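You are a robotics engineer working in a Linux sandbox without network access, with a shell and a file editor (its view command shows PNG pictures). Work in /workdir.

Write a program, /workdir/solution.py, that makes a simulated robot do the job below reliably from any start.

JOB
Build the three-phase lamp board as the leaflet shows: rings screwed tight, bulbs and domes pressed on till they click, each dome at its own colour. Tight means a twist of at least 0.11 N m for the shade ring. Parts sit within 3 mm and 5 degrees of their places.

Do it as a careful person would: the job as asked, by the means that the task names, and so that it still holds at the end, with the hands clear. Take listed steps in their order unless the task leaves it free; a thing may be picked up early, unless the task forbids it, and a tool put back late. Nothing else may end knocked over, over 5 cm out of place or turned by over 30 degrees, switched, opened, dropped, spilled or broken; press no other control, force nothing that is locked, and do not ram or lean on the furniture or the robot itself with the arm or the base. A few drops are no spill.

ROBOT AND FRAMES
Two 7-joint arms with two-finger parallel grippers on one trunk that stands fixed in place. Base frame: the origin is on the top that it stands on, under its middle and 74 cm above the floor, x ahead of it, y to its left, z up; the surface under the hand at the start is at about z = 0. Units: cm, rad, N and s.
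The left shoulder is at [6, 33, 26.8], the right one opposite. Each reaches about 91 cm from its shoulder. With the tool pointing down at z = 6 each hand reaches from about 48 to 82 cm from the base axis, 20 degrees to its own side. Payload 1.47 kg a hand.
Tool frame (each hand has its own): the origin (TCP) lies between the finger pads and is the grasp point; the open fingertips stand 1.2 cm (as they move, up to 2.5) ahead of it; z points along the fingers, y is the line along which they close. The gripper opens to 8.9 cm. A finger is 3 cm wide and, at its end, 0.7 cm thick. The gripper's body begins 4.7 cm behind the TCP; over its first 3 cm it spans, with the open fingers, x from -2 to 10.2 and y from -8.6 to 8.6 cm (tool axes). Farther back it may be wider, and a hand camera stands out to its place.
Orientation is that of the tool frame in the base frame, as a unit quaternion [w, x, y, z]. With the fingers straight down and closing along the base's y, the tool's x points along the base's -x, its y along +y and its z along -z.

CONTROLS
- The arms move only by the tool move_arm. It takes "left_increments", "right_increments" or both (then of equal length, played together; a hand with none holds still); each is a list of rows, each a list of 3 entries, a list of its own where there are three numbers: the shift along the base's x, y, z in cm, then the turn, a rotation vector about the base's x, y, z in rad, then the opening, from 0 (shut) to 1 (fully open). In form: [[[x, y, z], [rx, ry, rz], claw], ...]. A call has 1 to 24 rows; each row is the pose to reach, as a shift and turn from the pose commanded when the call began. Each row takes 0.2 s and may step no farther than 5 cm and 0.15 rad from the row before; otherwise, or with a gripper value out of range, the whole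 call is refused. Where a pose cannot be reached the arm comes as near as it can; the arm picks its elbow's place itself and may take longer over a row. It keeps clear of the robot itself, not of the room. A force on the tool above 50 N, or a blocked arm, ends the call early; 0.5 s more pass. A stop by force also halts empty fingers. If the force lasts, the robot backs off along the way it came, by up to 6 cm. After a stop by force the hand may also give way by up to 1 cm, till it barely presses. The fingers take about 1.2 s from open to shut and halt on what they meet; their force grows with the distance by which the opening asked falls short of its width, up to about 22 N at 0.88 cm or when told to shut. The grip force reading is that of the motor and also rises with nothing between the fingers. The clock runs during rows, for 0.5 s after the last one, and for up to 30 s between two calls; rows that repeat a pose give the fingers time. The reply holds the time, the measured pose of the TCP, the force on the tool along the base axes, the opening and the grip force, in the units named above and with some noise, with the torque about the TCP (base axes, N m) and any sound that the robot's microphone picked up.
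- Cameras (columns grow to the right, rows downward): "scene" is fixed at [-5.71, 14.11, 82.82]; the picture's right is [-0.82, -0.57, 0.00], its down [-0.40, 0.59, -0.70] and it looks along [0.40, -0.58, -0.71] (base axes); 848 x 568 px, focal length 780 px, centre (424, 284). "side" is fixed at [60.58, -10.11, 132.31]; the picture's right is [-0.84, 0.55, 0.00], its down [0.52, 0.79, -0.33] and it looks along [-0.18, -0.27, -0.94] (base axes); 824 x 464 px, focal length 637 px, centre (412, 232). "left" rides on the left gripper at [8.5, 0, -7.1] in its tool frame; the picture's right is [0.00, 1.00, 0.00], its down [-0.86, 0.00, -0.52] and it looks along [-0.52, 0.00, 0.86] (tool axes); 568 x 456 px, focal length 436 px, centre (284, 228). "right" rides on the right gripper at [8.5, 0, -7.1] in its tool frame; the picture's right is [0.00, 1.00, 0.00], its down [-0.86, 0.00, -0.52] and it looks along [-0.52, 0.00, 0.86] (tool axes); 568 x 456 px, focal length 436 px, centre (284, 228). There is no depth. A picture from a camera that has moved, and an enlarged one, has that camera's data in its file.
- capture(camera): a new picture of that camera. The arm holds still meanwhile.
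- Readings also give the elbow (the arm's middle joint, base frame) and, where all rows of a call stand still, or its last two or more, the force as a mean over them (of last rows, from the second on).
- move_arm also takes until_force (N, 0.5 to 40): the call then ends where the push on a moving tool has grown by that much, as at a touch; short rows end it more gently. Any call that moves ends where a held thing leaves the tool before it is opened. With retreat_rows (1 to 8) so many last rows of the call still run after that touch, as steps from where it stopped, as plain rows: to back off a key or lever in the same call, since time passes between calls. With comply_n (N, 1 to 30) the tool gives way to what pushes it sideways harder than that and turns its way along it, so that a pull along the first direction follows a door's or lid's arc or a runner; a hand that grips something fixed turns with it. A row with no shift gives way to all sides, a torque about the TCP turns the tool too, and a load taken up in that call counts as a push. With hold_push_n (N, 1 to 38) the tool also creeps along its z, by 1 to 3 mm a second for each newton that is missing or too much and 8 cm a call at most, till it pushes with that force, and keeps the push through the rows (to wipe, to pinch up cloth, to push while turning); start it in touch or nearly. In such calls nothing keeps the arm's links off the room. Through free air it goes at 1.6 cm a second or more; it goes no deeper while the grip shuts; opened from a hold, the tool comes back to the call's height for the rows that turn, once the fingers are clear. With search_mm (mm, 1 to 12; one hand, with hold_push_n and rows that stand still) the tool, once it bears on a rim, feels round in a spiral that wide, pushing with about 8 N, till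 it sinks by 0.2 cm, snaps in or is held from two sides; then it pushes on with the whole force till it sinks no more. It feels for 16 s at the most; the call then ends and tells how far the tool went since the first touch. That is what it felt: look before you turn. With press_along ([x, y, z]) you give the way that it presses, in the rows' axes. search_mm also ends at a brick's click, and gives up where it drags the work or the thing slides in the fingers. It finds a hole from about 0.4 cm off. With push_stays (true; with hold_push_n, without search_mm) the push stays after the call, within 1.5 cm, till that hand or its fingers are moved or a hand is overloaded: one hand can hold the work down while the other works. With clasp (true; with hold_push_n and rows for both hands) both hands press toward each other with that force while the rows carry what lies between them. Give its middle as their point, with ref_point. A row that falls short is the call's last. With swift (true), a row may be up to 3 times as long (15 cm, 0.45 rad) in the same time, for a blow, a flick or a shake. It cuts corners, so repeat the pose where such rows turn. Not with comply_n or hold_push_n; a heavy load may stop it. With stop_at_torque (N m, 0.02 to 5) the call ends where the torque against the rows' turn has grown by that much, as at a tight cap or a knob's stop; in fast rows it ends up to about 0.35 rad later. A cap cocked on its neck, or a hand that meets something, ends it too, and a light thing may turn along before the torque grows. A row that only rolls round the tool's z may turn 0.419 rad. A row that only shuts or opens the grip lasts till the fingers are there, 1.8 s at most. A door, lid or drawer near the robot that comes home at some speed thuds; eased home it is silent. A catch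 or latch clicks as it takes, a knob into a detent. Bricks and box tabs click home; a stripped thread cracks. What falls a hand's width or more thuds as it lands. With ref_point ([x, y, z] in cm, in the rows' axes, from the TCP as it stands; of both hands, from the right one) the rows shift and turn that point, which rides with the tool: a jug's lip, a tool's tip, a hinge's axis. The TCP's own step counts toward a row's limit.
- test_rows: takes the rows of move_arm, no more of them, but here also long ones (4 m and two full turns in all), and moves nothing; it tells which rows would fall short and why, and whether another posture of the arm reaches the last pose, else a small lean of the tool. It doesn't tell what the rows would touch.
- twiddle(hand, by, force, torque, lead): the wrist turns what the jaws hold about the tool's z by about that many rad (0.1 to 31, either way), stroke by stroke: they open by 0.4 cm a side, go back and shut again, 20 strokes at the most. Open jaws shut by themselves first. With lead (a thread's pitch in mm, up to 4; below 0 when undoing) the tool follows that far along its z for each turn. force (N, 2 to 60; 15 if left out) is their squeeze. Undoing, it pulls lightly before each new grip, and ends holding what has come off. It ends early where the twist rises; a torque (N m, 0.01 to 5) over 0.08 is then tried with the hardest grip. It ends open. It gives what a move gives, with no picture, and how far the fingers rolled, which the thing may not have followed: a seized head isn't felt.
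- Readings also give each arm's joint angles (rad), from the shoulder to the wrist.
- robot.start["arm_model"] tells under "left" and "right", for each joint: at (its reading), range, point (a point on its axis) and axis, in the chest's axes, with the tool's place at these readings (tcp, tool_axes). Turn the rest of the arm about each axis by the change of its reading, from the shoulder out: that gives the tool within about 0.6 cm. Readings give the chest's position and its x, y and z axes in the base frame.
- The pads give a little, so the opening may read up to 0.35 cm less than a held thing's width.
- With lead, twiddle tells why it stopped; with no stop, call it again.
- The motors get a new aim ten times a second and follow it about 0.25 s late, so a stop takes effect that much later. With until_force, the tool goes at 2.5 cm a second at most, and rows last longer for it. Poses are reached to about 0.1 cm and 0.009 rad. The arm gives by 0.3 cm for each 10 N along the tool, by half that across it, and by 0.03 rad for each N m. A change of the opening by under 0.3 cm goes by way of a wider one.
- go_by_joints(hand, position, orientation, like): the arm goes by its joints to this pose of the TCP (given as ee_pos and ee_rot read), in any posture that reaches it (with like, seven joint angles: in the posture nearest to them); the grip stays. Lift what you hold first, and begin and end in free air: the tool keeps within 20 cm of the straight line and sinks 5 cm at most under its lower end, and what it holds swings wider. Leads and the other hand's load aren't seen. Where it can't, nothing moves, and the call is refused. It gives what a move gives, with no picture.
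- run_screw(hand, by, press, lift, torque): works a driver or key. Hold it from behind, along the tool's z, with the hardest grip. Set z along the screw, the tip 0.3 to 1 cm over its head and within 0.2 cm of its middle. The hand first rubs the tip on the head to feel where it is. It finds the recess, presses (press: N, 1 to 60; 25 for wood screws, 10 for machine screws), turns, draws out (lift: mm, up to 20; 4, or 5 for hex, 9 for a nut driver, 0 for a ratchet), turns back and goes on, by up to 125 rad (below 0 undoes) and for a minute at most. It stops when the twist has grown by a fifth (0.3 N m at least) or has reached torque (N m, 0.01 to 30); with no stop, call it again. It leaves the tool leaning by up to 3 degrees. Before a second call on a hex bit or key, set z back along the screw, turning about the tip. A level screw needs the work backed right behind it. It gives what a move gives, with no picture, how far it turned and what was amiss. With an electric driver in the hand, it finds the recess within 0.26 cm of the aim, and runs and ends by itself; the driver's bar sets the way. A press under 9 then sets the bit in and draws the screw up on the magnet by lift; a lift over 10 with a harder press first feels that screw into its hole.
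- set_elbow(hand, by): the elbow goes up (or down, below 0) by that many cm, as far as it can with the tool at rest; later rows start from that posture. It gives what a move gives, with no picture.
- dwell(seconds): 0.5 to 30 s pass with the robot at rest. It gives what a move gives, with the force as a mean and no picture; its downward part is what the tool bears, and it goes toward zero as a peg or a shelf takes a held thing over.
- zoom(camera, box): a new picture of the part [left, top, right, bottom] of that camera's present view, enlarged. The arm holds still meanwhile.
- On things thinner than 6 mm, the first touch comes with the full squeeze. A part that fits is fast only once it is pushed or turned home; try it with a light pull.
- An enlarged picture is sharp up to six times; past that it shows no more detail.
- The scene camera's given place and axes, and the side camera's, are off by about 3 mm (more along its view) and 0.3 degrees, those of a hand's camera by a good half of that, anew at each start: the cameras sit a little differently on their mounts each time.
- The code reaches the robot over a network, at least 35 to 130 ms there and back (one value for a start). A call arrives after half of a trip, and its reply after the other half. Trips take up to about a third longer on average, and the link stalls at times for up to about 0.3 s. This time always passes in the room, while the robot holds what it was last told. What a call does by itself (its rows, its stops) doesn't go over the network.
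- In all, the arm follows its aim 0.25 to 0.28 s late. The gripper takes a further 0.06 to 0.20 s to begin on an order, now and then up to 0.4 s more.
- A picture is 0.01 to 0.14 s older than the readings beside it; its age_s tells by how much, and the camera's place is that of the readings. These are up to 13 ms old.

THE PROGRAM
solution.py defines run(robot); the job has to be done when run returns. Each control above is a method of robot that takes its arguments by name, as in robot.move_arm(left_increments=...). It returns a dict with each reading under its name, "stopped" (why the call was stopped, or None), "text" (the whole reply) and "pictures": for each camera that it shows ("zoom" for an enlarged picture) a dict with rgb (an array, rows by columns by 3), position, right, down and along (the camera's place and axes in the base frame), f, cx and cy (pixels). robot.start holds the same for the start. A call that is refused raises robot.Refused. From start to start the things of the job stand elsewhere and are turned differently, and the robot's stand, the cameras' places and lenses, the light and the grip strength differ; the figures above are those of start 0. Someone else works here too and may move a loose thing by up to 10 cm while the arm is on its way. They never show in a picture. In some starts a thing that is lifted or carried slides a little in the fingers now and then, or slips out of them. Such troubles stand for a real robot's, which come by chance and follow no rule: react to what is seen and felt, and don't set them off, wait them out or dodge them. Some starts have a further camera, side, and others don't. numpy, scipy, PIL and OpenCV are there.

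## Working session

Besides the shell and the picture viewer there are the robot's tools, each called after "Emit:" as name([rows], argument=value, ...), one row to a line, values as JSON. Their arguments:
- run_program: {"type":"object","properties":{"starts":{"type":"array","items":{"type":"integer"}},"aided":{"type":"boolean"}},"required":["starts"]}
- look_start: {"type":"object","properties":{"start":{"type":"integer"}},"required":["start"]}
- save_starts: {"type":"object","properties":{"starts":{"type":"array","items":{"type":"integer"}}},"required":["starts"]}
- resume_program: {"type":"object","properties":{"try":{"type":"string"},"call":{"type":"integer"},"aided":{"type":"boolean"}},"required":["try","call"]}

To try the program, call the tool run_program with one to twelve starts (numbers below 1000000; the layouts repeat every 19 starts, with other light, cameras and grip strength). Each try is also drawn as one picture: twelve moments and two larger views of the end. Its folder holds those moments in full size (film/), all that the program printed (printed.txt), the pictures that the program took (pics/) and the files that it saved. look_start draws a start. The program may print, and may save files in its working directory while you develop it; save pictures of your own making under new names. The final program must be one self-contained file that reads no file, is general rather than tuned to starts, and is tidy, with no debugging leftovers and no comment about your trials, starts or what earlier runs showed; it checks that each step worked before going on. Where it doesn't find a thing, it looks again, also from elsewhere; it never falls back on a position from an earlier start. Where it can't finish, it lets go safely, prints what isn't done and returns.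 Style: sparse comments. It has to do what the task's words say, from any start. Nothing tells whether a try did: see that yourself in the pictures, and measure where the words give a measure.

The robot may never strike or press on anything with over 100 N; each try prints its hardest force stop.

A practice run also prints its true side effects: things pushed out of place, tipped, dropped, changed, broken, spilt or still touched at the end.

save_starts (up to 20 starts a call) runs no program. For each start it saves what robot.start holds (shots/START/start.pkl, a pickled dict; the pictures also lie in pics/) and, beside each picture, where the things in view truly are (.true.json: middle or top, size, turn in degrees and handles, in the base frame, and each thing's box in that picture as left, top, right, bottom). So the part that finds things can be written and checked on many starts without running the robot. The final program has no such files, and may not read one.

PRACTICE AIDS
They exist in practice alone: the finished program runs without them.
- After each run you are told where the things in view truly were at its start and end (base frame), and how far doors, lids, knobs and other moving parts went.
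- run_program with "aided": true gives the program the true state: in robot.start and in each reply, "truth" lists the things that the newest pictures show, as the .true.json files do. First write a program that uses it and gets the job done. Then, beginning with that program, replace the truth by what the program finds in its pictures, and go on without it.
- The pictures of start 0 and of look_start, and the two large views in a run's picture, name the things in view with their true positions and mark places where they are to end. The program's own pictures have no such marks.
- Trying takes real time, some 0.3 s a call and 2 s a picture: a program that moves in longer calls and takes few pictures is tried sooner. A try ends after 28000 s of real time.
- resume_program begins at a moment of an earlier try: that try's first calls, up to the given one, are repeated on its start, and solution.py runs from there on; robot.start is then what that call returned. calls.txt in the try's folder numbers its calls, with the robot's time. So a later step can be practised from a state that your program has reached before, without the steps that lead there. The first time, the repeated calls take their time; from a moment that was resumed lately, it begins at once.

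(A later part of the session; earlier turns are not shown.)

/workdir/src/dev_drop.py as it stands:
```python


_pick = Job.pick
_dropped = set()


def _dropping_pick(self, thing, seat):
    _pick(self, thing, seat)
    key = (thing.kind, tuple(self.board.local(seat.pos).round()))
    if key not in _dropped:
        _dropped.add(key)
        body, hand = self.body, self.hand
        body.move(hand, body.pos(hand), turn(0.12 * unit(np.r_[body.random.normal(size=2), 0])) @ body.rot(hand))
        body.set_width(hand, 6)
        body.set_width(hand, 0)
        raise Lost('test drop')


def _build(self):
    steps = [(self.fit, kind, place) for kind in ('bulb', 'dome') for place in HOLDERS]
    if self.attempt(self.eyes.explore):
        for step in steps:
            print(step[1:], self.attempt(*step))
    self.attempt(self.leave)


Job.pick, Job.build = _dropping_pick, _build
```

```bash
cd /workdir && ls && wc -l src/*.py && cat build.py && diff -r src src_bak_035 | head -300
```

```text
build.py
dl.py
ed.py
exp.py
geo.py
kin0.py
lib0.py
mont.py
mounts.pkl
pics
runs
shots
solution.py
solution_aided.py
sph.py
src
src_aided
src_bak_028
src_bak_034
src_bak_035
st.py
start0
t10.py
t11.py
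t12.py
t13.py
t14.py
t15.py
t16.py
t17.py
t18.py
t19.py
t2.py
t20.py
t21.py
t22.py
t23.py
t23b.py
t23c.py
t24.py
t25.py
t26.py
t27.py
t28.py
t29.py
t3.py
t30.py
t31.py
t32.py
t33.py
t34.py
t35.py
t36.py
t37.py
t38.py
t39.py
t4.py
t40.py
t41.py
t42.py
t43.py
t5.py
t6.py
t7.py
t8.py
t9.py
t_plan.py
tf.py
th.py
v
    27 src/dev_drop.py
   105 src/dev_eyes.py
    57 src/dev_truth.py
   186 src/m1_base.py
   398 src/m2_arm.py
   317 src/m3_fit.py
   325 src/m4_eyes.py
   240 src/m4_find.py
   506 src/m5_job.py
  2161 total
import sys,re
mode=sys.argv[1]
files={'truth':'m1_base dev_truth m2_arm dev_eyes m5_job','dev':'m1_base dev_truth m2_arm m3_fit m4_find m4_eyes m5_job','final':'m1_base m2_arm m3_fit m4_find m4_eyes m5_job'}[mode].split()
s=''.join(open(f'src/{f}.py').read() for f in files)
if mode=='final':
    s='\n'.join(l for l in s.split('\n') if not l.rstrip().endswith('#D'))
    s=re.sub(r"shoot\((\w+), '[^']*'( \+ [\w.]+)?\)",r"shoot(\1)",s).replace("def shoot(self, camera, tag='')","def shoot(self, camera)")
if 'drop' in sys.argv: s+=open('src/dev_drop.py').read()
if 'nodump' in sys.argv: s=s.replace("'dump': True","'dump': False")
open('solution.py','w').write(s); compile(s,'solution.py','exec'); print(len(s.split('\n')),'lines')
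Only in src: dev_drop.py
diff -r src/m1_base.py src_bak_035/m1_base.py
26d25
< RADIUS = {'bulb': 1.05, 'dome': 1.7}
116,118d114
<     def middle(self):
<         return self.pos if self.upright() else self.at([0, 0, HEIGHT[self.kind] / 2])
< 
121,123c117,118
<             radius, axis = SOLIDS[self.kind][0][3], self.rot[:, 2]
<             length = HEIGHT[self.kind] / 2 - 0.7 * radius
<             return [(*self.middle()[:2], np.arctan2(axis[1], axis[0]), length, 0, radius, 2 * radius)]
---
>             reach = max(HEIGHT[self.kind] / 2, SOLIDS[self.kind][0][1])
>             return [(*self.at([0, 0, HEIGHT[self.kind] / 2])[:2], 0, 0, 0, reach, 3.4)]
diff -r src/m3_fit.py src_bak_035/m3_fit.py
163,167c163
<         model = thing.kind
<         if model == 'bulb' and (thing.held or norm(eye) < 21 or not thing.upright()):
<             model = 'shaded bulb'
<         if model == 'ring' and thing.held:
<             model = 'held ring'
---
>         shaded = thing.kind == 'bulb' and (thing.held or norm(eye) < 21)
169c165
<         for edge in EDGES[model]:
---
>         for edge in EDGES['shaded bulb' if shaded else 'held ring' if thing.held and thing.kind == 'ring' else thing.kind]:
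258c254
<     pivot = thing.middle() if pivot is None else pivot
---
>     pivot = thing.pos if pivot is None else pivot
283c279
<     pivot = np.array(thing.middle() if pivot is None else pivot)
---
>     pivot = np.array(thing.pos if pivot is None else pivot)
diff -r src/m4_eyes.py src_bak_035/m4_eyes.py
153c153
<     def take_stock(self, pictures, fallen):
---
>     def take_stock(self, pictures):
168c168
<                 found = find(kind, colour, pictures, room, known, fallen)[:count] if count else []
---
>                 found = find(kind, colour, pictures, room, known)[:count] if count else []
178,179c178
<         again = not pictures
<         if again:
---
>         if not pictures:
182,183c181,182
<         if not self.take_stock(pictures, fallen=again):
<             self.take_stock(pictures + self.overview(shifted=True), fallen=True)
---
>         if not self.take_stock(pictures):
>             self.take_stock(pictures + self.overview(shifted=True))
192c191
<         near = [] if thing.kind == 'bow' else find(thing.kind, thing.colour, pictures, self.room, known, not thing.upright())
---
>         near = [] if thing.kind == 'bow' else find(thing.kind, thing.colour, pictures, self.room, known)
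205c204
<         if len(FLOORS[thing.kind]) > 1 and thing.upright():
---
>         if len(FLOORS[thing.kind]) > 1:
293,295c292,293
<             match = fit(probe, pictures, freedoms, others, pads, reaches=(6, 4, 3, 2))
<             tries.append((match.share - 0.06 * bool(order), match, probe))
<         _, match, probe = max(tries, key=lambda entry: entry[0])
---
>             tries.append((fit(probe, pictures, freedoms, others, pads, reaches=(6, 4, 3, 2)), probe))
>         match, probe = max(tries, key=lambda pair: pair[0].share)
diff -r src/m4_find.py src_bak_035/m4_find.py
72c72
< def blobs(kind, colour, pictures, fallen=False):
---
> def blobs(kind, colour, pictures):
76c76
<     layer = evidence(pictures, name or colour, rounding if fallen else z)
---
>     layer = evidence(pictures, name or colour, z)
132c132
<     spin = 0.05 if thing.kind in LONG else 0.0 if thing.upright() else 0.3
---
>     spin = 0.05 if thing.kind in LONG else 0.0
165c165
< def standing(guess):
---
> def versions(thing):
167,169c167,171
<     spins = (0, np.pi) if guess.kind == 'board' else (0,)
<     return [Thing(guess.kind, guess.pos + z * UP, guess.rot @ rz(spin), guess.colour)
<             for z in FLOORS[guess.kind] for spin in spins]
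---
>     spins = (0, np.pi) if thing.kind == 'board' else (0,)
>     if thing.kind == 'stand':
>         return [Thing('stand', thing.pos, thing.rot)]
>     return [Thing(thing.kind, thing.pos + z * UP, thing.rot @ rz(spin), thing.colour)
>             for z in FLOORS[thing.kind] for spin in spins]
172,178c174
< def lying(guess):
<     """The ways in which a bulb or dome may lie there, with its x upwards."""
<     rots = [rz(heading) @ turn([0, -np.pi / 2, 0]) for heading in headings(12)]
<     return [Thing(guess.kind, guess.pos + rot @ [RADIUS[guess.kind], 0, -3.0], rot, guess.colour) for rot in rots]
< 
< 
< def find(kind, colour, pictures, room, known, fallen=False):
---
> def find(kind, colour, pictures, room, known):
180,182c176,178
<     def free(thing, others):
<         middle = thing.middle()[None] * [1, 1, 0] + 0.5 * UP
<         taken = [solid for other in others if other.kind != 'bow' for solid in other.solids()]
---
>     def free(thing):
>         middle = thing.pos[None] * [1, 1, 0] + 0.5 * UP
>         taken = [solid for other in known + found if other.kind != 'bow' for solid in other.solids()]
186,200c182,191
<     def gather(guesses, versions):
<         for guess in guesses:
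<             if free(guess, known + [thing for merit, thing in rated if merit > 1.15]):
<                 rated.extend((locate(thing, pictures, known, reach, strict), thing) for thing in versions(guess))
< 
<     reach, strict = (1.6, 0.7) if kind == 'board' else (1.0, 1.0)
<     rated, found = [], []
<     gather(annuli(pictures) if kind == 'ring' else blobs(kind, colour, pictures), standing)
<     if fallen and kind in RADIUS:
<         gather(blobs(kind, colour, pictures, fallen), lying)
<     for merit, thing in sorted(rated, key=lambda pair: -pair[0]):
<         if merit and free(thing, known + found):
<             found.append(thing)
<             if fallen and kind in RADIUS: log('   rated', round(merit, 2), versus(thing))  #D
<     return found
---
>     found, merits = [], []
>     for guess in annuli(pictures) if kind == 'ring' else blobs(kind, colour, pictures):
>         if free(guess):
>             reach, strict = (1.6, 0.7) if kind == 'board' else (1.0, 1.0)
>             tries = [(locate(thing, pictures, known, reach, strict), thing) for thing in versions(guess)]
>             merit, thing = max(tries, key=lambda pair: pair[0])
>             if merit and free(thing):
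>                 found.append(thing)
>                 merits.append(merit)
>     return [found[k] for k in np.argsort(merits)[::-1]]
diff -r src/m5_job.py src_bak_035/m5_job.py
16,20c16,20
< def grasp(thing, pitch, offset):
<     """The tool's pose in the frame of a part, set by the fingertips' corner that is nearest to its underside."""
<     width, _, height = GRIP[thing.kind]
<     if thing.kind in LONG:
<         height = max(height - 0.5 * pitch, 0.1 - thing.pos[2])
---
> def grasp(kind, pitch, offset, floor):
>     """The tool's pose in the frame of a part whose underside is `floor` above the table."""
>     width, _, height = GRIP[kind]
>     if kind in LONG:
>         height = max(height - 0.5 * pitch, 0.1 - floor)
22,25c22
<     if thing.upright():
<         corner = np.array([offset - side * min(1.5, 0.25 / np.tan(abs(pitch) + 1e-6)), 0, height])
<     else:
<         corner = np.array([side * (width / 2 - 0.3 - 3 * np.cos(pitch)), 0, 1.5])
---
>     corner = np.array([offset - side * min(1.5, 0.25 / np.tan(abs(pitch) + 1e-6)), 0, height])
29c26
< def grasp_styles(thing):
---
> def grasp_styles(kind):
31,33d27
<     kind = thing.kind
<     if not thing.upright():
<         return [(0, -0.55, 0, 0.5), (0.1, 1.0, 0, 0), (0.2, 1.2, 0, 0), (0.4, -0.75, 0, 0.3), (0.6, 1.4, 0, 0)]
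45c39
<     spins = [rz(angle) for angle in headings(24 if place.upright() and place.kind not in LONG else 2)]
---
>     spins = [rz(angle) for angle in headings(2 if place.kind in LONG else 24)]
51c45
<     if place.kind in LONG or not place.upright():
---
>     if place.kind in LONG:
113,115c107
<         swung = seat.kind in LONG and self.body.part[hand] is not None
<         costs = [swung * norm(rotvec(rot @ self.body.rot(hand).T)) for _, rot in stops]
<         return self.body.plans(hand, stops, GRIP[seat.kind][0] + 0.8, rise, load, costs=costs, need=need), stops
---
>         return self.body.plans(hand, stops, GRIP[seat.kind][0] + 0.8, rise, load, need=need), stops
122c114
<             for cost, pitch, offset, slant in grasp_styles(thing):
---
>             for cost, pitch, offset, slant in grasp_styles(thing.kind):
125c117
<                 hold = grasp(thing, pitch, offset)
---
>                 hold = grasp(thing.kind, pitch, offset, thing.pos[2])
193d184
<         axis = unit(thing.rot[:, 2] - across * (across @ thing.rot[:, 2]))
195c186
<         thing.rot = np.column_stack([np.cross(axis, across), -across, axis])
---
>         thing.rot = turn(np.cross(UP, across) * -across[2]) @ rz(heading_of(rot))
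455c446
<         self.room.things.append(Thing(part.kind, place.pos, place.rot, part.colour))
---
>         self.room.things.append(Thing(part.kind, place.pos, rz(heading_of(place.rot)), part.colour))
```

```bash
cd /workdir && cat src/m1_base.py src/m2_arm.py
```

```text
"""Builds the three-phase lamp board: plate, shade rings, bulbs, domes, guard bow.

Lengths are in cm. A thing's frame has its origin in the middle of its underside,
x along its length and z up.
"""
from dataclasses import dataclass, field

import cv2
import numpy as np
from scipy import ndimage
from scipy.sparse.csgraph import dijkstra
from scipy.spatial import ConvexHull
from scipy.spatial.transform import Rotation

HANDS = ('left', 'right')
OTHER = {'left': 'right', 'right': 'left'}
UP = np.array([0.0, 0.0, 1.0])
FULL_WIDTH = 8.89
CAMERA_AT = np.array([8.5, 0.0, -7.1])
CAMERA_ALONG = np.array([-0.517, 0.0, 0.856])

HOLDERS = (-6.0, 0.0, 6.0)
BOARD_TOP, COLLAR_TOP, HOLDER_TOP = 4.0, 5.7, 7.0
BOW_SPAN, BOW_BAR = 9.8, 11.6
SEAT = {'plate': 4.0, 'ring': 4.8, 'bulb': 5.7, 'dome': 5.7, 'bow': 1.5}
RADIUS = {'bulb': 1.05, 'dome': 1.7}
HEIGHT = {'plate': 0.4, 'ring': 1.2, 'bulb': 4.65, 'dome': 5.7, 'bow': 12.3}

# Upright prisms round each thing: shift along it, half length, half width, rounding, height.
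SOLIDS = {
    'board': [(0, 11.5, 4.8, 0, BOARD_TOP)] + [(x, 0, 0, 1.4, HOLDER_TOP) for x in HOLDERS],
    'plate': [(0, 11.2, 2.8, 0, 0.4)],
    'ring': [(0, 0, 0, 2.0, 1.2)],
    'bulb': [(0, 0, 0, 1.1, 4.7)],
    'dome': [(0, 0, 0, 1.7, 5.7)],
    'bow': [(0, 9.5, 0, 0.7, 12.3)],
    'stand': [(0, 11.5, 2.5, 0, 3.6)],
}


class Trouble(Exception):
    """A step went wrong and may be tried again."""


class Lost(Trouble):
    """A part is not where it was thought to be."""


class NoWay(Trouble):
    """The arm cannot get to a place."""


def turn(vector):
    return Rotation.from_rotvec(vector).as_matrix()


def rotvec(matrix):
    return Rotation.from_matrix(matrix).as_rotvec()


def rz(angle):
    return turn([0.0, 0.0, angle])


def wrap(angle):
    return (angle + np.pi) % (2 * np.pi) - np.pi


def norm(vectors):
    return np.linalg.norm(vectors, axis=-1)


def unit(vectors):
    return vectors / np.maximum(norm(vectors), 1e-9)[..., None]


def heading_of(rot):
    return np.arctan2(rot[1, 0], rot[0, 0])


def facing(heading, pitch=0.0, roll=0.0):
    """Tool pointing down with its camera towards the heading, then leaned about its y and x."""
    return rz(heading) @ np.diag([1.0, -1.0, -1.0]) @ turn([0, pitch, 0]) @ turn([roll, 0, 0])


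def headings(count):
    return np.arange(count) * 2 * np.pi / count


def fingertip(width):
    """How far the fingertips stand ahead of the TCP."""
    return np.sqrt(30.25 - (width / 2 - 0.9) ** 2) - 3.0


@dataclass(eq=False)
class Thing:
    kind: str
    pos: np.ndarray
    rot: np.ndarray = field(default_factory=lambda: np.eye(3))
    colour: str = ''
    held: bool = False
    fitted: bool = False

    def at(self, points):
        return self.pos + np.asarray(points, float) @ self.rot.T

    def local(self, points):
        return (points - self.pos) @ self.rot

    def copy(self):
        return Thing(self.kind, self.pos.copy(), self.rot.copy(), self.colour, self.held)

    def upright(self):
        return abs(self.rot[2, 2]) > 0.9

    def middle(self):
        return self.pos if self.upright() else self.at([0, 0, HEIGHT[self.kind] / 2])

    def solids(self):
        if not self.upright():
            radius, axis = SOLIDS[self.kind][0][3], self.rot[:, 2]
            length = HEIGHT[self.kind] / 2 - 0.7 * radius
            return [(*self.middle()[:2], np.arctan2(axis[1], axis[0]), length, 0, radius, 2 * radius)]
        return [(*self.at([x, 0, 0])[:2], heading_of(self.rot), length, width, rounding, self.pos[2] + height)
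                for x, length, width, rounding, height in SOLIDS[self.kind]]


class Room:
    """What the arms must keep off. Until it has been seen, it is taken to be narrow and full."""
    LEAN = 0.54
    MAST_FOOT = [(0, 0, 0, 0, 0, 5.6, 4.6), (-2.3, 0, 0, 9.7, 2.9, 0, 9.6)]

    def __init__(self):
        self.right_edge = -41.0
        self.far_wall = 64.0
        self.leaflets = [(-200.0, 200.0, 45.0)]
        self.unknown = [(40, 0, 0, 24, 100, 0, 12.8)]
        self.things = []
        self.leeway = 10.0

    def all(self, kind):
        return [thing for thing in self.things if thing.kind == kind]

    def shelf_gap(self, points):
        """The shelf to the right: all below and above its open bay, a beam, cartons, a post; and how far to reach in."""
        x, y, z = np.moveaxis(points, -1, 0)
        past, before = x - 30.3, y - self.right_edge + 2.5
        return np.min([outside(past, before, z - 41), outside(past, before, 75 - z),
                       outside(past, np.abs(before + 1.5) - 1.5, 72 - z),
                       outside(past + 10, before + 11, z - 47.5),
                       outside(np.abs(past + 5) - 5, np.abs(before + 2.5) - 2.5), before + self.leeway], 0)

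    def wall_gap(self, points):
        """Distance of each point from the shelf, the walls and the leaflets, which lean back."""
        x, y, z = np.moveaxis(points, -1, 0)
        gap = np.minimum(np.minimum(self.shelf_gap(points), self.far_wall - x), x + 32)
        near = (x > 32) & (z < 40)
        low, high, foot = np.array(self.leaflets).T
        x, y, z = x[near, None], y[near, None], z[near, None]
        ahead = (foot + self.LEAN * z - x) / np.hypot(1, self.LEAN)
        gap[near] = np.minimum(gap[near], outside(ahead, np.maximum(low - y, y - high), z - 27).min(1))
        return gap

    def gap(self, points, skip=()):
        """Distance of each point from the nearest obstacle other than the table."""
        gap = self.wall_gap(points)
        solids = [solid for thing in self.things if thing not in skip for solid in thing.solids()]
        low = points[..., 2] < 22
        gap[low] = np.minimum(gap[low], solid_gap(points[low], self.MAST_FOOT + self.unknown + solids))
        return gap


def solid_gap(points, solids):
    cx, cy, yaw, length, width, rounding, top = np.array(solids).T
    dx, dy = points[:, :1] - cx, points[:, 1:2] - cy
    along = np.abs(dx * np.cos(yaw) + dy * np.sin(yaw)) - length
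    across = np.abs(dy * np.cos(yaw) - dx * np.sin(yaw)) - width
    return outside(outside(along, across) - rounding, points[:, 2:] - top).min(1)


def outside(*excess):
    """Signed distance from a box, given how far a point lies beyond each pair of its faces."""
    excess = np.array(np.broadcast_arrays(*excess))
    return np.sqrt((np.maximum(excess, 0) ** 2).sum(0)) + np.minimum(excess.max(0), 0)


# ---------------------------------------------------------------- arms

def beads(first, last, count):
    return np.linspace(first, last, count)


# Balls (x, y, z, radius) round the right arm's links, from its shoulder, with all joints at zero.
LINKS = [
    np.vstack([beads((0, 0, -24, 5), (0, 0, -12, 4.8), 4), beads((-2, 0, -27, 6.5), (0, 0, -28, 6.5), 2)]),
    np.vstack([beads((0, -1, -8, 4.8), (0, -1, 0, 5.3), 3), (0, 4, 0, 5)]),
    np.vstack([beads((0, 8.5, 0, 5.3), (0, 8.5, 11, 4.8), 4), beads((0, 4, 13, 4.8), (0, -0.5, 17, 5), 3)]),
    np.vstack([beads((1, 0, 22, 4.7), (5.25, 2.5, 29.3, 4.7), 3), (5.25, -4, 29.3, 4.6)]),
    np.vstack([beads((5.25, -9, 29.3, 4.6), (-2.5, -9, 40, 4.4), 4),
               (-2.5, -4, 41, 4.4), (-2.5, 1, 38, 4.5), (-2.5, 0, 46, 4.4)]),
    np.vstack([beads((-2.5, -1, 50, 4.2), (-2.5, -7, 57, 3.3), 3), (-2.5, -7, 63.5, 4.2)]),
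    np.vstack([beads((-2.5, 2, 63.5, 4.5), (-10.1, 0, 63.5, 4.4), 3),
               beads((-10.1, 0, 60.5, 4.2), (-10.1, 0, 70, 4.2), 3)]),
]
MAST = np.vstack([beads((-0.5, 0, 10, 2.6), (-17, 0, 66, 2.6), 19), (-15, 0, 72, 11)])


def gripper_balls(width):
    """Balls (x, y, z, radius, distance to keep) round the gripper, in the tool frame."""
    half, tip = width / 2, fingertip(width)
    side = [(x, half + 0.3, tip - 0.4, 0.4, 0.2) for x in (-1.15, 0, 1.15)]
    side += [(x, half + 0.6, tip - z, 0.7, 0.2) for x in (-0.9, 0, 0.9) for z in (1.6, 2.6, 3.6)]
    side += [(x, half + 1.3, tip - 4.6, 1.3, 0.4) for x in (-0.7, 0.7)]
    side += [(0, 2.2 + 0.42 * width, -4.0, 1.8, 0.5), (0, 3.6 + 0.35 * width, -6.0, 2.0, 0.5),
             (0, 2.3, -7.4, 3.0, 0.5), (0, 1.6, -11, 3.8, 0.6), (0, 1.5, -15.5, 4.3, 0.8)]
    side = np.array(side)
    middle = [(-3.9, 0, -9.9, 2.2, 0.6), (8.7, 0, -8, 2.3, 0.6), (6, 0, -10.5, 1.8, 0.6), (3.8, 0, -12.5, 1.8, 0.6)]
    return np.vstack([side, side * [1, -1, 1, 1, 1], middle])


def load_balls(kind, hold):
    """Balls round a part, in the frame of the tool whose pose in the part's frame is `hold`."""
    if kind == 'plate':
        balls = [(x, y, 0.2, 1.5) for x in np.linspace(-10, 10, 9) for y in (-1.5, 1.5)]
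    elif kind == 'bow':
        balls = [(x, 0, z, 0.8) for x in (-BOW_SPAN, BOW_SPAN) for z in np.linspace(0.8, BOW_BAR, 6)]
    else:
        radius = SOLIDS[kind][0][3]
        balls = [(0, 0, z, radius) for z in (0.7 * radius, max(0.7 * radius, HEIGHT[kind] - radius))]
    balls = np.array(balls)
    return np.c_[(balls[:, :3] - hold[0]) @ hold[1], balls[:, 3], [0.5] * len(balls)]


class Arm:
    """Kinematics of one arm, for many postures at once."""

    def __init__(self, model, chest, axes, sign):
        self.sign = sign
        self.low, self.high = np.array(model['range']).T
        self.set_joints(np.array(model['point']) @ axes + chest, unit(np.array(model['axis']) @ axes))
        self.tcp = np.array(model['tcp']) @ axes + chest
        self.tool = Rotation.from_matrix((np.array(model['tool_axes']) @ axes).T).as_matrix()
        zero = -np.array([model['at']])
        (self.tcp,), (self.tool,), (points,), (spins,) = self.chain(zero)
        self.set_joints(points, spins)
        self.link_of = np.concatenate([[k] * len(balls) for k, balls in enumerate(LINKS)])
        self.links = np.vstack(LINKS) * [1, sign, 1, 1] + [*points[0], 0]

    def set_joints(self, points, axes):
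        self.points, self.axes = points, axes
        self.cross = np.array([np.cross(np.eye(3), axis) for axis in axes])

    def frames(self, q):
        rot = np.tile(np.eye(3), (len(q), 8, 1, 1))
        shift = np.zeros((len(q), 8, 3))
        for k, (point, cross) in enumerate(zip(self.points, self.cross)):
            angle = q[:, k, None, None]
            rot[:, k + 1] = rot[:, k] @ (np.eye(3) + np.sin(angle) * cross + (1 - np.cos(angle)) * (cross @ cross))
            shift[:, k + 1] = shift[:, k] + (rot[:, k] - rot[:, k + 1]) @ point
        return rot, shift

    def chain(self, q):
        """The TCP, the tool's axes, and a point on and the direction of each joint's axis."""
        rot, shift = self.frames(q)
        points = np.einsum('nkij,kj->nki', rot[:, :7], self.points) + shift[:, :7]
        axes = np.einsum('nkij,kj->nki', rot[:, :7], self.axes)
        return rot[:, 7] @ self.tcp + shift[:, 7], rot[:, 7] @ self.tool, points, axes

    def solve(self, pos, rot, q, elbow_give=1.0, rounds=25):
        """Postures near q that reach the poses, and which of them do."""
        q = np.array(q, float)
        give = np.array([1, 1, elbow_give, 1, 1, 1, 1])
        for _ in range(rounds):
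            tcp, tool, points, axes = self.chain(q)
            error = np.hstack([pos - tcp, 30 * rotvec(rot @ tool.transpose(0, 2, 1))])
            jac = np.concatenate([np.cross(axes, tcp[:, None] - points), 30 * axes], 2) * give[:, None]
            gram = jac.transpose(0, 2, 1) @ jac + 0.3 * np.eye(6)
            step = (jac @ np.linalg.solve(gram, error[..., None]))[..., 0] * give
            q += step / np.maximum(1, np.abs(step).max(1, keepdims=True) / 0.5)
        q[:, ::2] = wrap(q[:, ::2])
        return q, (norm(error) < 0.02) & (self.slack(q) > 0.06)

    def slack(self, q):
        return np.minimum(np.minimum(q - self.low, self.high - q).min(-1), q[..., 3] - 0.3)

    def seeds(self, pos, rot, swivel):
        wrist = pos - 25 * rot[:, :, 2] - self.points[0]
        bearing = np.arctan2(wrist[:, 1], wrist[:, 0])
        reach = np.clip(norm(wrist) / 70, 0, 1)
        q = np.zeros((len(pos), 7))
        q[:, 0], q[:, 1], q[:, 2] = self.sign * bearing - swivel, 1.8 * reach - 1.2, swivel
        q[:, 3], q[:, 5] = 3.3 - 2.2 * reach, 1.1
        q[:, 6] = wrap(self.sign * (bearing - np.arctan2(rot[:, 1, 0], rot[:, 0, 0])))
        return q

    def balls(self, q, width, load=None):
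        """Centres for each posture, radii and distances to keep: the links first, then the hand."""
        rot, shift = self.frames(q)
        hand = gripper_balls(width) if load is None else np.vstack([gripper_balls(width), load])
        link_of = np.r_[self.link_of, [7] * len(hand)]
        local = np.vstack([self.links[:, :3], hand[:, :3] @ self.tool.T + self.tcp])
        centres = np.einsum('nmij,mj->nmi', rot[:, link_of], local) + shift[:, link_of]
        return centres, np.r_[self.links[:, 3], hand[:, 3]], np.r_[[1.5] * len(self.links), hand[:, 4]], link_of


def spacing(first, second):
    """Distances between two batches of point sets."""
    square = (first ** 2).sum(-1)[..., None] + (second ** 2).sum(-1)[..., None, :]
    return np.sqrt(np.maximum(square - 2 * first @ np.swapaxes(second, -1, -2), 0))


@dataclass(eq=False)
class Plan:
    """A posture from which the tool can go straight to the pose of index `choice`."""
    hand: str
    choice: int
    q: np.ndarray
    score: float


class Body:
    """The robot: its readings, and moves that keep clear of the room."""
    SWIVELS = (0.0, 0.5, -0.5, 1.0, -1.0, 1.6, -1.6)
    PACE = np.array([1.0, 1.0, 0.8, 0.8, 0.5, 0.5, 0.2])

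    def __init__(self, robot, room):
        self.robot, self.room = robot, room
        self.state = dict(robot.start)
        chest, axes = np.array(self.state['chest position']), np.array(self.state['chest axes'])
        self.arms = {hand: Arm(self.state['arm_model'][hand], chest, axes, sign)
                     for hand, sign in zip(HANDS, (-1, 1))}
        self.claw = {hand: min(1.0, self.width(hand) / FULL_WIDTH) for hand in HANDS}
        self.part, self.hold, self.load = (dict.fromkeys(HANDS) for _ in range(3))
        self.rest = {}
        self.bumps = {hand: [] for hand in HANDS}
        self.heard = ''
        self.random = np.random.default_rng(0)

    def pos(self, hand):
        return np.array(self.state[hand + '_ee_pos'], float)

    def rot(self, hand):
        return Rotation.from_quat(np.roll(self.state[hand + '_ee_rot'], -1)).as_matrix()

    def joints(self, hand):
        return np.array(self.state[hand + '_joint angles'], float)

    def width(self, hand):
        return self.state[hand + '_gripper_width']

    def twist(self, hand):
        return self.state[hand + '_moment'][2]

    def call(self, control, **arguments):
        reply = getattr(self.robot, control)(**arguments)
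        self.state.update(reply)
        self.heard += ' ' + str(reply.get('heard') or '')
        for hand, part in self.part.items():
            if part:
                part.rot = self.rot(hand) @ self.hold[hand][1].T
                part.pos = self.pos(hand) - part.rot @ self.hold[hand][0]
        trace(self, control, arguments, reply)  #D
        return reply

    def attach(self, hand, part):
        """From now on the part rides with the tool."""
        part.held = True
        self.part[hand], self.hold[hand] = part, (part.local(self.pos(hand)), part.rot.T @ self.rot(hand))
        self.load[hand] = load_balls(part.kind, self.hold[hand])

    def detach(self, hand):
        part = self.part[hand]
        part.held = False
        self.part[hand] = self.hold[hand] = self.load[hand] = None
        return part

    # -- planning

    def clearance(self, *arguments, **options):
        return self.gaps(*arguments, **options).min(1)

    def gaps(self, hand, q, width, load=None, skip=(), other=None, least=0.0):
        """For each posture, the gaps round the arm as multiples of the distance to keep."""
        centres, radius, keep, link = self.arms[hand].balls(q, width, load)
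        base, base_radius = centres[:, link <= 2], radius[link <= 2]
        ends = link >= 5
        own = (spacing(centres[:, ends], base) - base_radius).min(2) - radius[ends]
        centres, radius, keep = centres[:, link > 0], radius[link > 0], np.maximum(keep[link > 0], least)
        gap = self.room.gap(centres, skip)
        gap = np.minimum(gap, np.where(keep > 0.3, centres[..., 2], centres[..., 2] + 0.6))
        gap = np.minimum(gap, (spacing(centres, MAST[:, :3]) - MAST[:, 3]).min(2) - 0.5)
        partner = OTHER[hand]
        other = self.joints(partner) if other is None else other
        (fixed,), fixed_radius, _, _ = self.arms[partner].balls(other[None], self.width(partner), self.load[partner])
        gap = np.minimum(gap, (spacing(centres, fixed) - fixed_radius).min(2) - 1.5)
        bumps = [norm((q - posture) * self.PACE) / 0.3 for posture in self.bumps[hand]]
        return np.column_stack([(gap - radius) / keep, 1 + own, *bumps])

    def plans(self, hand, poses, width, rise=0.0, load=None, skip=(), costs=None, other=None, need=1.0):
        """Ways to stand shifted by `rise` from one of the poses and go straight to it, the best first."""
        arm = self.arms[hand]
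        choice = np.repeat(np.arange(len(poses)), len(self.SWIVELS))
        swivel = np.tile(self.SWIVELS, len(poses))
        pos, rot = (np.array(column)[choice] for column in zip(*poses))
        rise = np.broadcast_to(rise, (len(poses), 3))[choice]
        other = self.rest[OTHER[hand]] if other is None else other
        q, good = arm.solve(pos, rot, arm.seeds(pos, rot, swivel), elbow_give=0.05)
        clear, slack = np.full(len(q), 3.0), arm.slack(q)
        for share in np.linspace(0, 1, 4) if rise.any() else [1]:
            if not good.any():
                return []
            k = np.flatnonzero(good)
            lifted, reached = arm.solve(pos[k] + share * rise[k], rot[k], q[k], rounds=6)
            gap = self.clearance(hand, lifted, width, load if share == 1 else None, skip, other)
            clear[k], slack[k] = np.minimum(clear[k], gap), np.minimum(slack[k], arm.slack(lifted))
            good[k] = reached & (clear[k] > need) & (np.abs(lifted - q[k]).max(1) < 0.6)
            q[k] = lifted
        score = clear + 2 * np.minimum(slack, 0.4) - 0.4 * np.abs(q[:, 2]) + 2.5 * np.minimum(q[:, 1] + 0.9, 0)
        score -= 0.25 * norm((q - self.joints(hand)) * self.PACE)
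        if costs is not None:
            score -= np.asarray(costs)[choice]
        return [Plan(hand, choice[k], q[k], score[k]) for k in np.argsort(-score) if good[k]]

    def edge_is_clear(self, hand, first, last):
        count = 3 + int(norm((last - first) * self.PACE) / 0.03)
        q = np.linspace(first, last, count)
        gap = self.gaps(hand, q, self.width(hand), self.load[hand], least=1.0)
        ends = np.minimum(gap, np.maximum(0.4, gap.min(1, keepdims=True)))
        share = np.linspace(0, 1, count)[:, None]
        return bool((gap >= np.minimum(1, np.minimum(ends[0] + share, ends[-1] + 1 - share) - 0.1)).all())

    def route(self, hand, goal, detour=False):
        """Postures that lead to the goal, by way of higher ones where the straight way is not free."""
        arm, start = self.arms[hand], self.joints(hand)
        if not detour and self.edge_is_clear(hand, start, goal):
            return [goal]
        ends = np.array([start, goal])
        tcp, tool, _, _ = arm.chain(ends)
        count = 480 if detour else 160
        share = self.random.choice([0.0, 1.0, 0.3, 0.5, 0.7], count)[:, None]
        guess = start + share * (goal - start)
        guess[:, 2] += self.random.normal(0, 0.3, count)
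        spread = self.random.choice([0.0, 0.4, 1.0], count)[:, None]
        pos = tcp[0] + share * (tcp[1] - tcp[0]) + spread * self.random.normal(0, 12, (count, 3)) * [1, 1, 0]
        rot = arm.chain(guess)[1]
        away = UP + self.random.random((count, 1)) * (-rot[:, :, 2] - UP)
        pos += away * self.random.uniform(2, 10 + 15 * spread)
        vias, good = arm.solve(pos, rot, guess, elbow_give=0.3, rounds=12)
        good &= self.clearance(hand, vias, self.width(hand), self.load[hand], least=1.0) > 1.3
        nodes = np.vstack([ends, vias[good]])
        cost = norm((nodes[:, None] - nodes) * self.PACE) + 0.15
        cost[0, 1] = cost[1, 0] = 0
        checked = set()
        for _ in range(250):
            before = dijkstra(cost, indices=0, return_predecessors=True)[1]
            if before[1] < 0:
                break
            path = [1]
            while path[0]:
                path.insert(0, before[path[0]])
            for edge in zip(path, path[1:]):
                if edge not in checked and not self.edge_is_clear(hand, *nodes[list(edge)]):
                    cost[edge] = cost[edge[::-1]] = 0
                    break
                checked.add(edge)
            else:
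                return list(nodes[path[1:]])
        return None

    # -- moving

    def travel(self, hand, goal):
        """Go through free air to a posture; False if no way is found."""
        for attempt in range(3):
            path = self.route(hand, goal, detour=attempt > 0)
            if path and all(self.swing(hand, q) for q in path):
                return True
        return False

    def swing(self, hand, goal):
        """Short steps, so that the arm keeps to the checked line between its postures. False if it does not."""
        arm, start = self.arms[hand], self.joints(hand)
        elbow = arm.chain(np.linspace(start, goal, 9))[2][:, 3, 2]
        count = int(max(np.abs(goal - start)[:6].max() / 0.6, 8 * np.abs(np.diff(elbow)).max() / 6)) + 1
        for q in np.linspace(start, goal, count + 1)[1:]:
            if not self.hop(hand, q) or np.abs(self.joints(hand) - q).max() > 0.3:
                log('   posture', hand, q, self.joints(hand), start, goal)  #D
                return False
        return True

    def hop(self, hand, q):
        (pos,), (rot,), _, _ = self.arms[hand].chain(q[None])
        orientation = np.roll(Rotation.from_matrix(rot).as_quat(), 1)
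        try:
            reply = self.call('go_by_joints', hand=hand, position=pos.tolist(),
                              orientation=orientation.tolist(), like=q.tolist())
        except self.robot.Refused as refusal:  #D
            log('   refused', hand, np.round(q, 2), refusal)  #D
            return False  #D
        except self.robot.Refused:
            return False
        if reply['stopped']:
            self.bumps[hand].append(self.joints(hand) + 0.15 * unit(q - self.joints(hand)))
            raise Trouble(reply['stopped'])
        return True

    def way_from_shelf(self):
        """Postures that draw the right arm back if it is close to the shelf; out of the bay, round the post."""
        arm, room, width = self.arms['right'], self.room, self.width('right')
        path = [self.joints('right')]
        x, y, z = self.pos('right')
        if x < 23 and z < 39:
            room.right_edge = min(room.right_edge, y - 2)
        leeway, room.leeway = room.leeway, max(room.leeway, room.right_edge - y + 10)
        for _ in range(240):
            tries = path[-1] + np.vstack([np.zeros(7), 0.04 * unit(self.random.normal(size=(150, 7)))])
            centres, radius, _, link = arm.balls(tries, width)
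            x, y, _ = np.moveaxis(centres[:, link > 4] - [0, room.right_edge, 0], -1, 0)
            gap = (room.shelf_gap(centres[0]) - radius).min()
            if min(y[0].min() - 2, gap - 1.5) > (0 if len(path) > 1 else -2.5):
                break
            inside = ((x[0] < 26) & (y[0] < -4)).any()
            squeeze = np.maximum(0, 2.5 - 1.5 * self.gaps('right', tries, width, least=1.5))
            away = np.average(2 * np.maximum(0, 12 - y) + 4 * inside * np.maximum(0, x - 16), 1, radius[link > 4] ** 2)
            cramped = (arm.slack(tries) < 0.1) | (tries[:, 5] > max(2.5, path[0][5]))
            path.append(tries[np.argmin((squeeze ** 2).sum(1) + away + 100 * cramped)])
        room.leeway = leeway
        return path[:0:-4][::-1]

    def take(self, plans, target=None):
        """Travel to the first plan that works; with `target`, its pose must be in straight reach."""
        for plan in plans[:1] + plans[1::4][:5]:
            self.park(OTHER[plan.hand])
            if self.travel(plan.hand, plan.q) and (target is None or self.in_reach(plan.hand, *target[plan.choice])):
                return plan
        raise NoWay('no free way there')

    def in_reach(self, hand, pos, rot):
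        rows = self.rows(hand, pos, rot, 2.0, 0.14)
        reply = self.robot.test_rows(**{hand + '_increments': rows})
        if any('fall short' in key for key in reply): log('   test_rows', reply['text'])  #D
        return not any('fall short' in key and value for key, value in reply.items())

    def choose_rest(self):
        for hand, y in zip(HANDS, (38, -33)):
            poses = [(np.array([x, y, z]), facing(h)) for x, z in ((24, 58), (30, 55)) for h in headings(8)]
            costs = [0.0] * 8 + [0.5] * 8
            plans = self.plans(hand, poses, FULL_WIDTH, costs=costs, other=np.zeros(7))
            self.rest[hand] = min(plans[:12], key=lambda plan: abs(plan.q[2]) + 0.2 * abs(plan.q[6])).q

    def park(self, hand):
        if np.abs(self.joints(hand) - self.rest[hand]).max() > 0.15 and not self.travel(hand, self.rest[hand]):
            raise Trouble(f'the {hand} arm cannot get out of the way')

    def rows(self, hand, pos, rot, step, turn_step):
        shift, spin = pos - self.pos(hand), rotvec(rot @ self.rot(hand).T)
        count = int(np.clip(np.ceil(max(norm(shift) / step, norm(spin) / turn_step)), 1, 24))
        return [[(shift * k / count).tolist(), (spin * k / count).tolist(), self.claw[hand]]
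                for k in range(1, count + 1)]

    def play(self, hand, rows, **options):
        """Run rows; True if they ended early at a touch or torque that was asked for."""
        reply = self.call('move_arm', **{hand + '_increments': rows}, **options)
        stopped = reply['stopped'] or ''
        if stopped and not any(words in stopped for words in ('asked', 'sank', 'search')):
            raise Trouble(stopped)
        return bool(stopped)

    def move(self, hand, pos, rot=None, step=2.0, **options):
        rot = self.rot(hand) if rot is None else rot
        return self.play(hand, self.rows(hand, pos, rot, step, 0.14), **options)

    def settle(self, hand, pos, rot, within=0.06):
        for _ in range(4):
            error = pos - self.pos(hand)
            if norm(error * [1, 1, 0.4]) < within and norm(rotvec(rot @ self.rot(hand).T)) < 0.012:
                return
            self.move(hand, pos, rot)

    def set_width(self, hand, width):
        self.claw[hand] = float(np.clip(width / FULL_WIDTH, 0, 1))
        self.play(hand, [[[0, 0, 0], [0, 0, 0], self.claw[hand]]])
```

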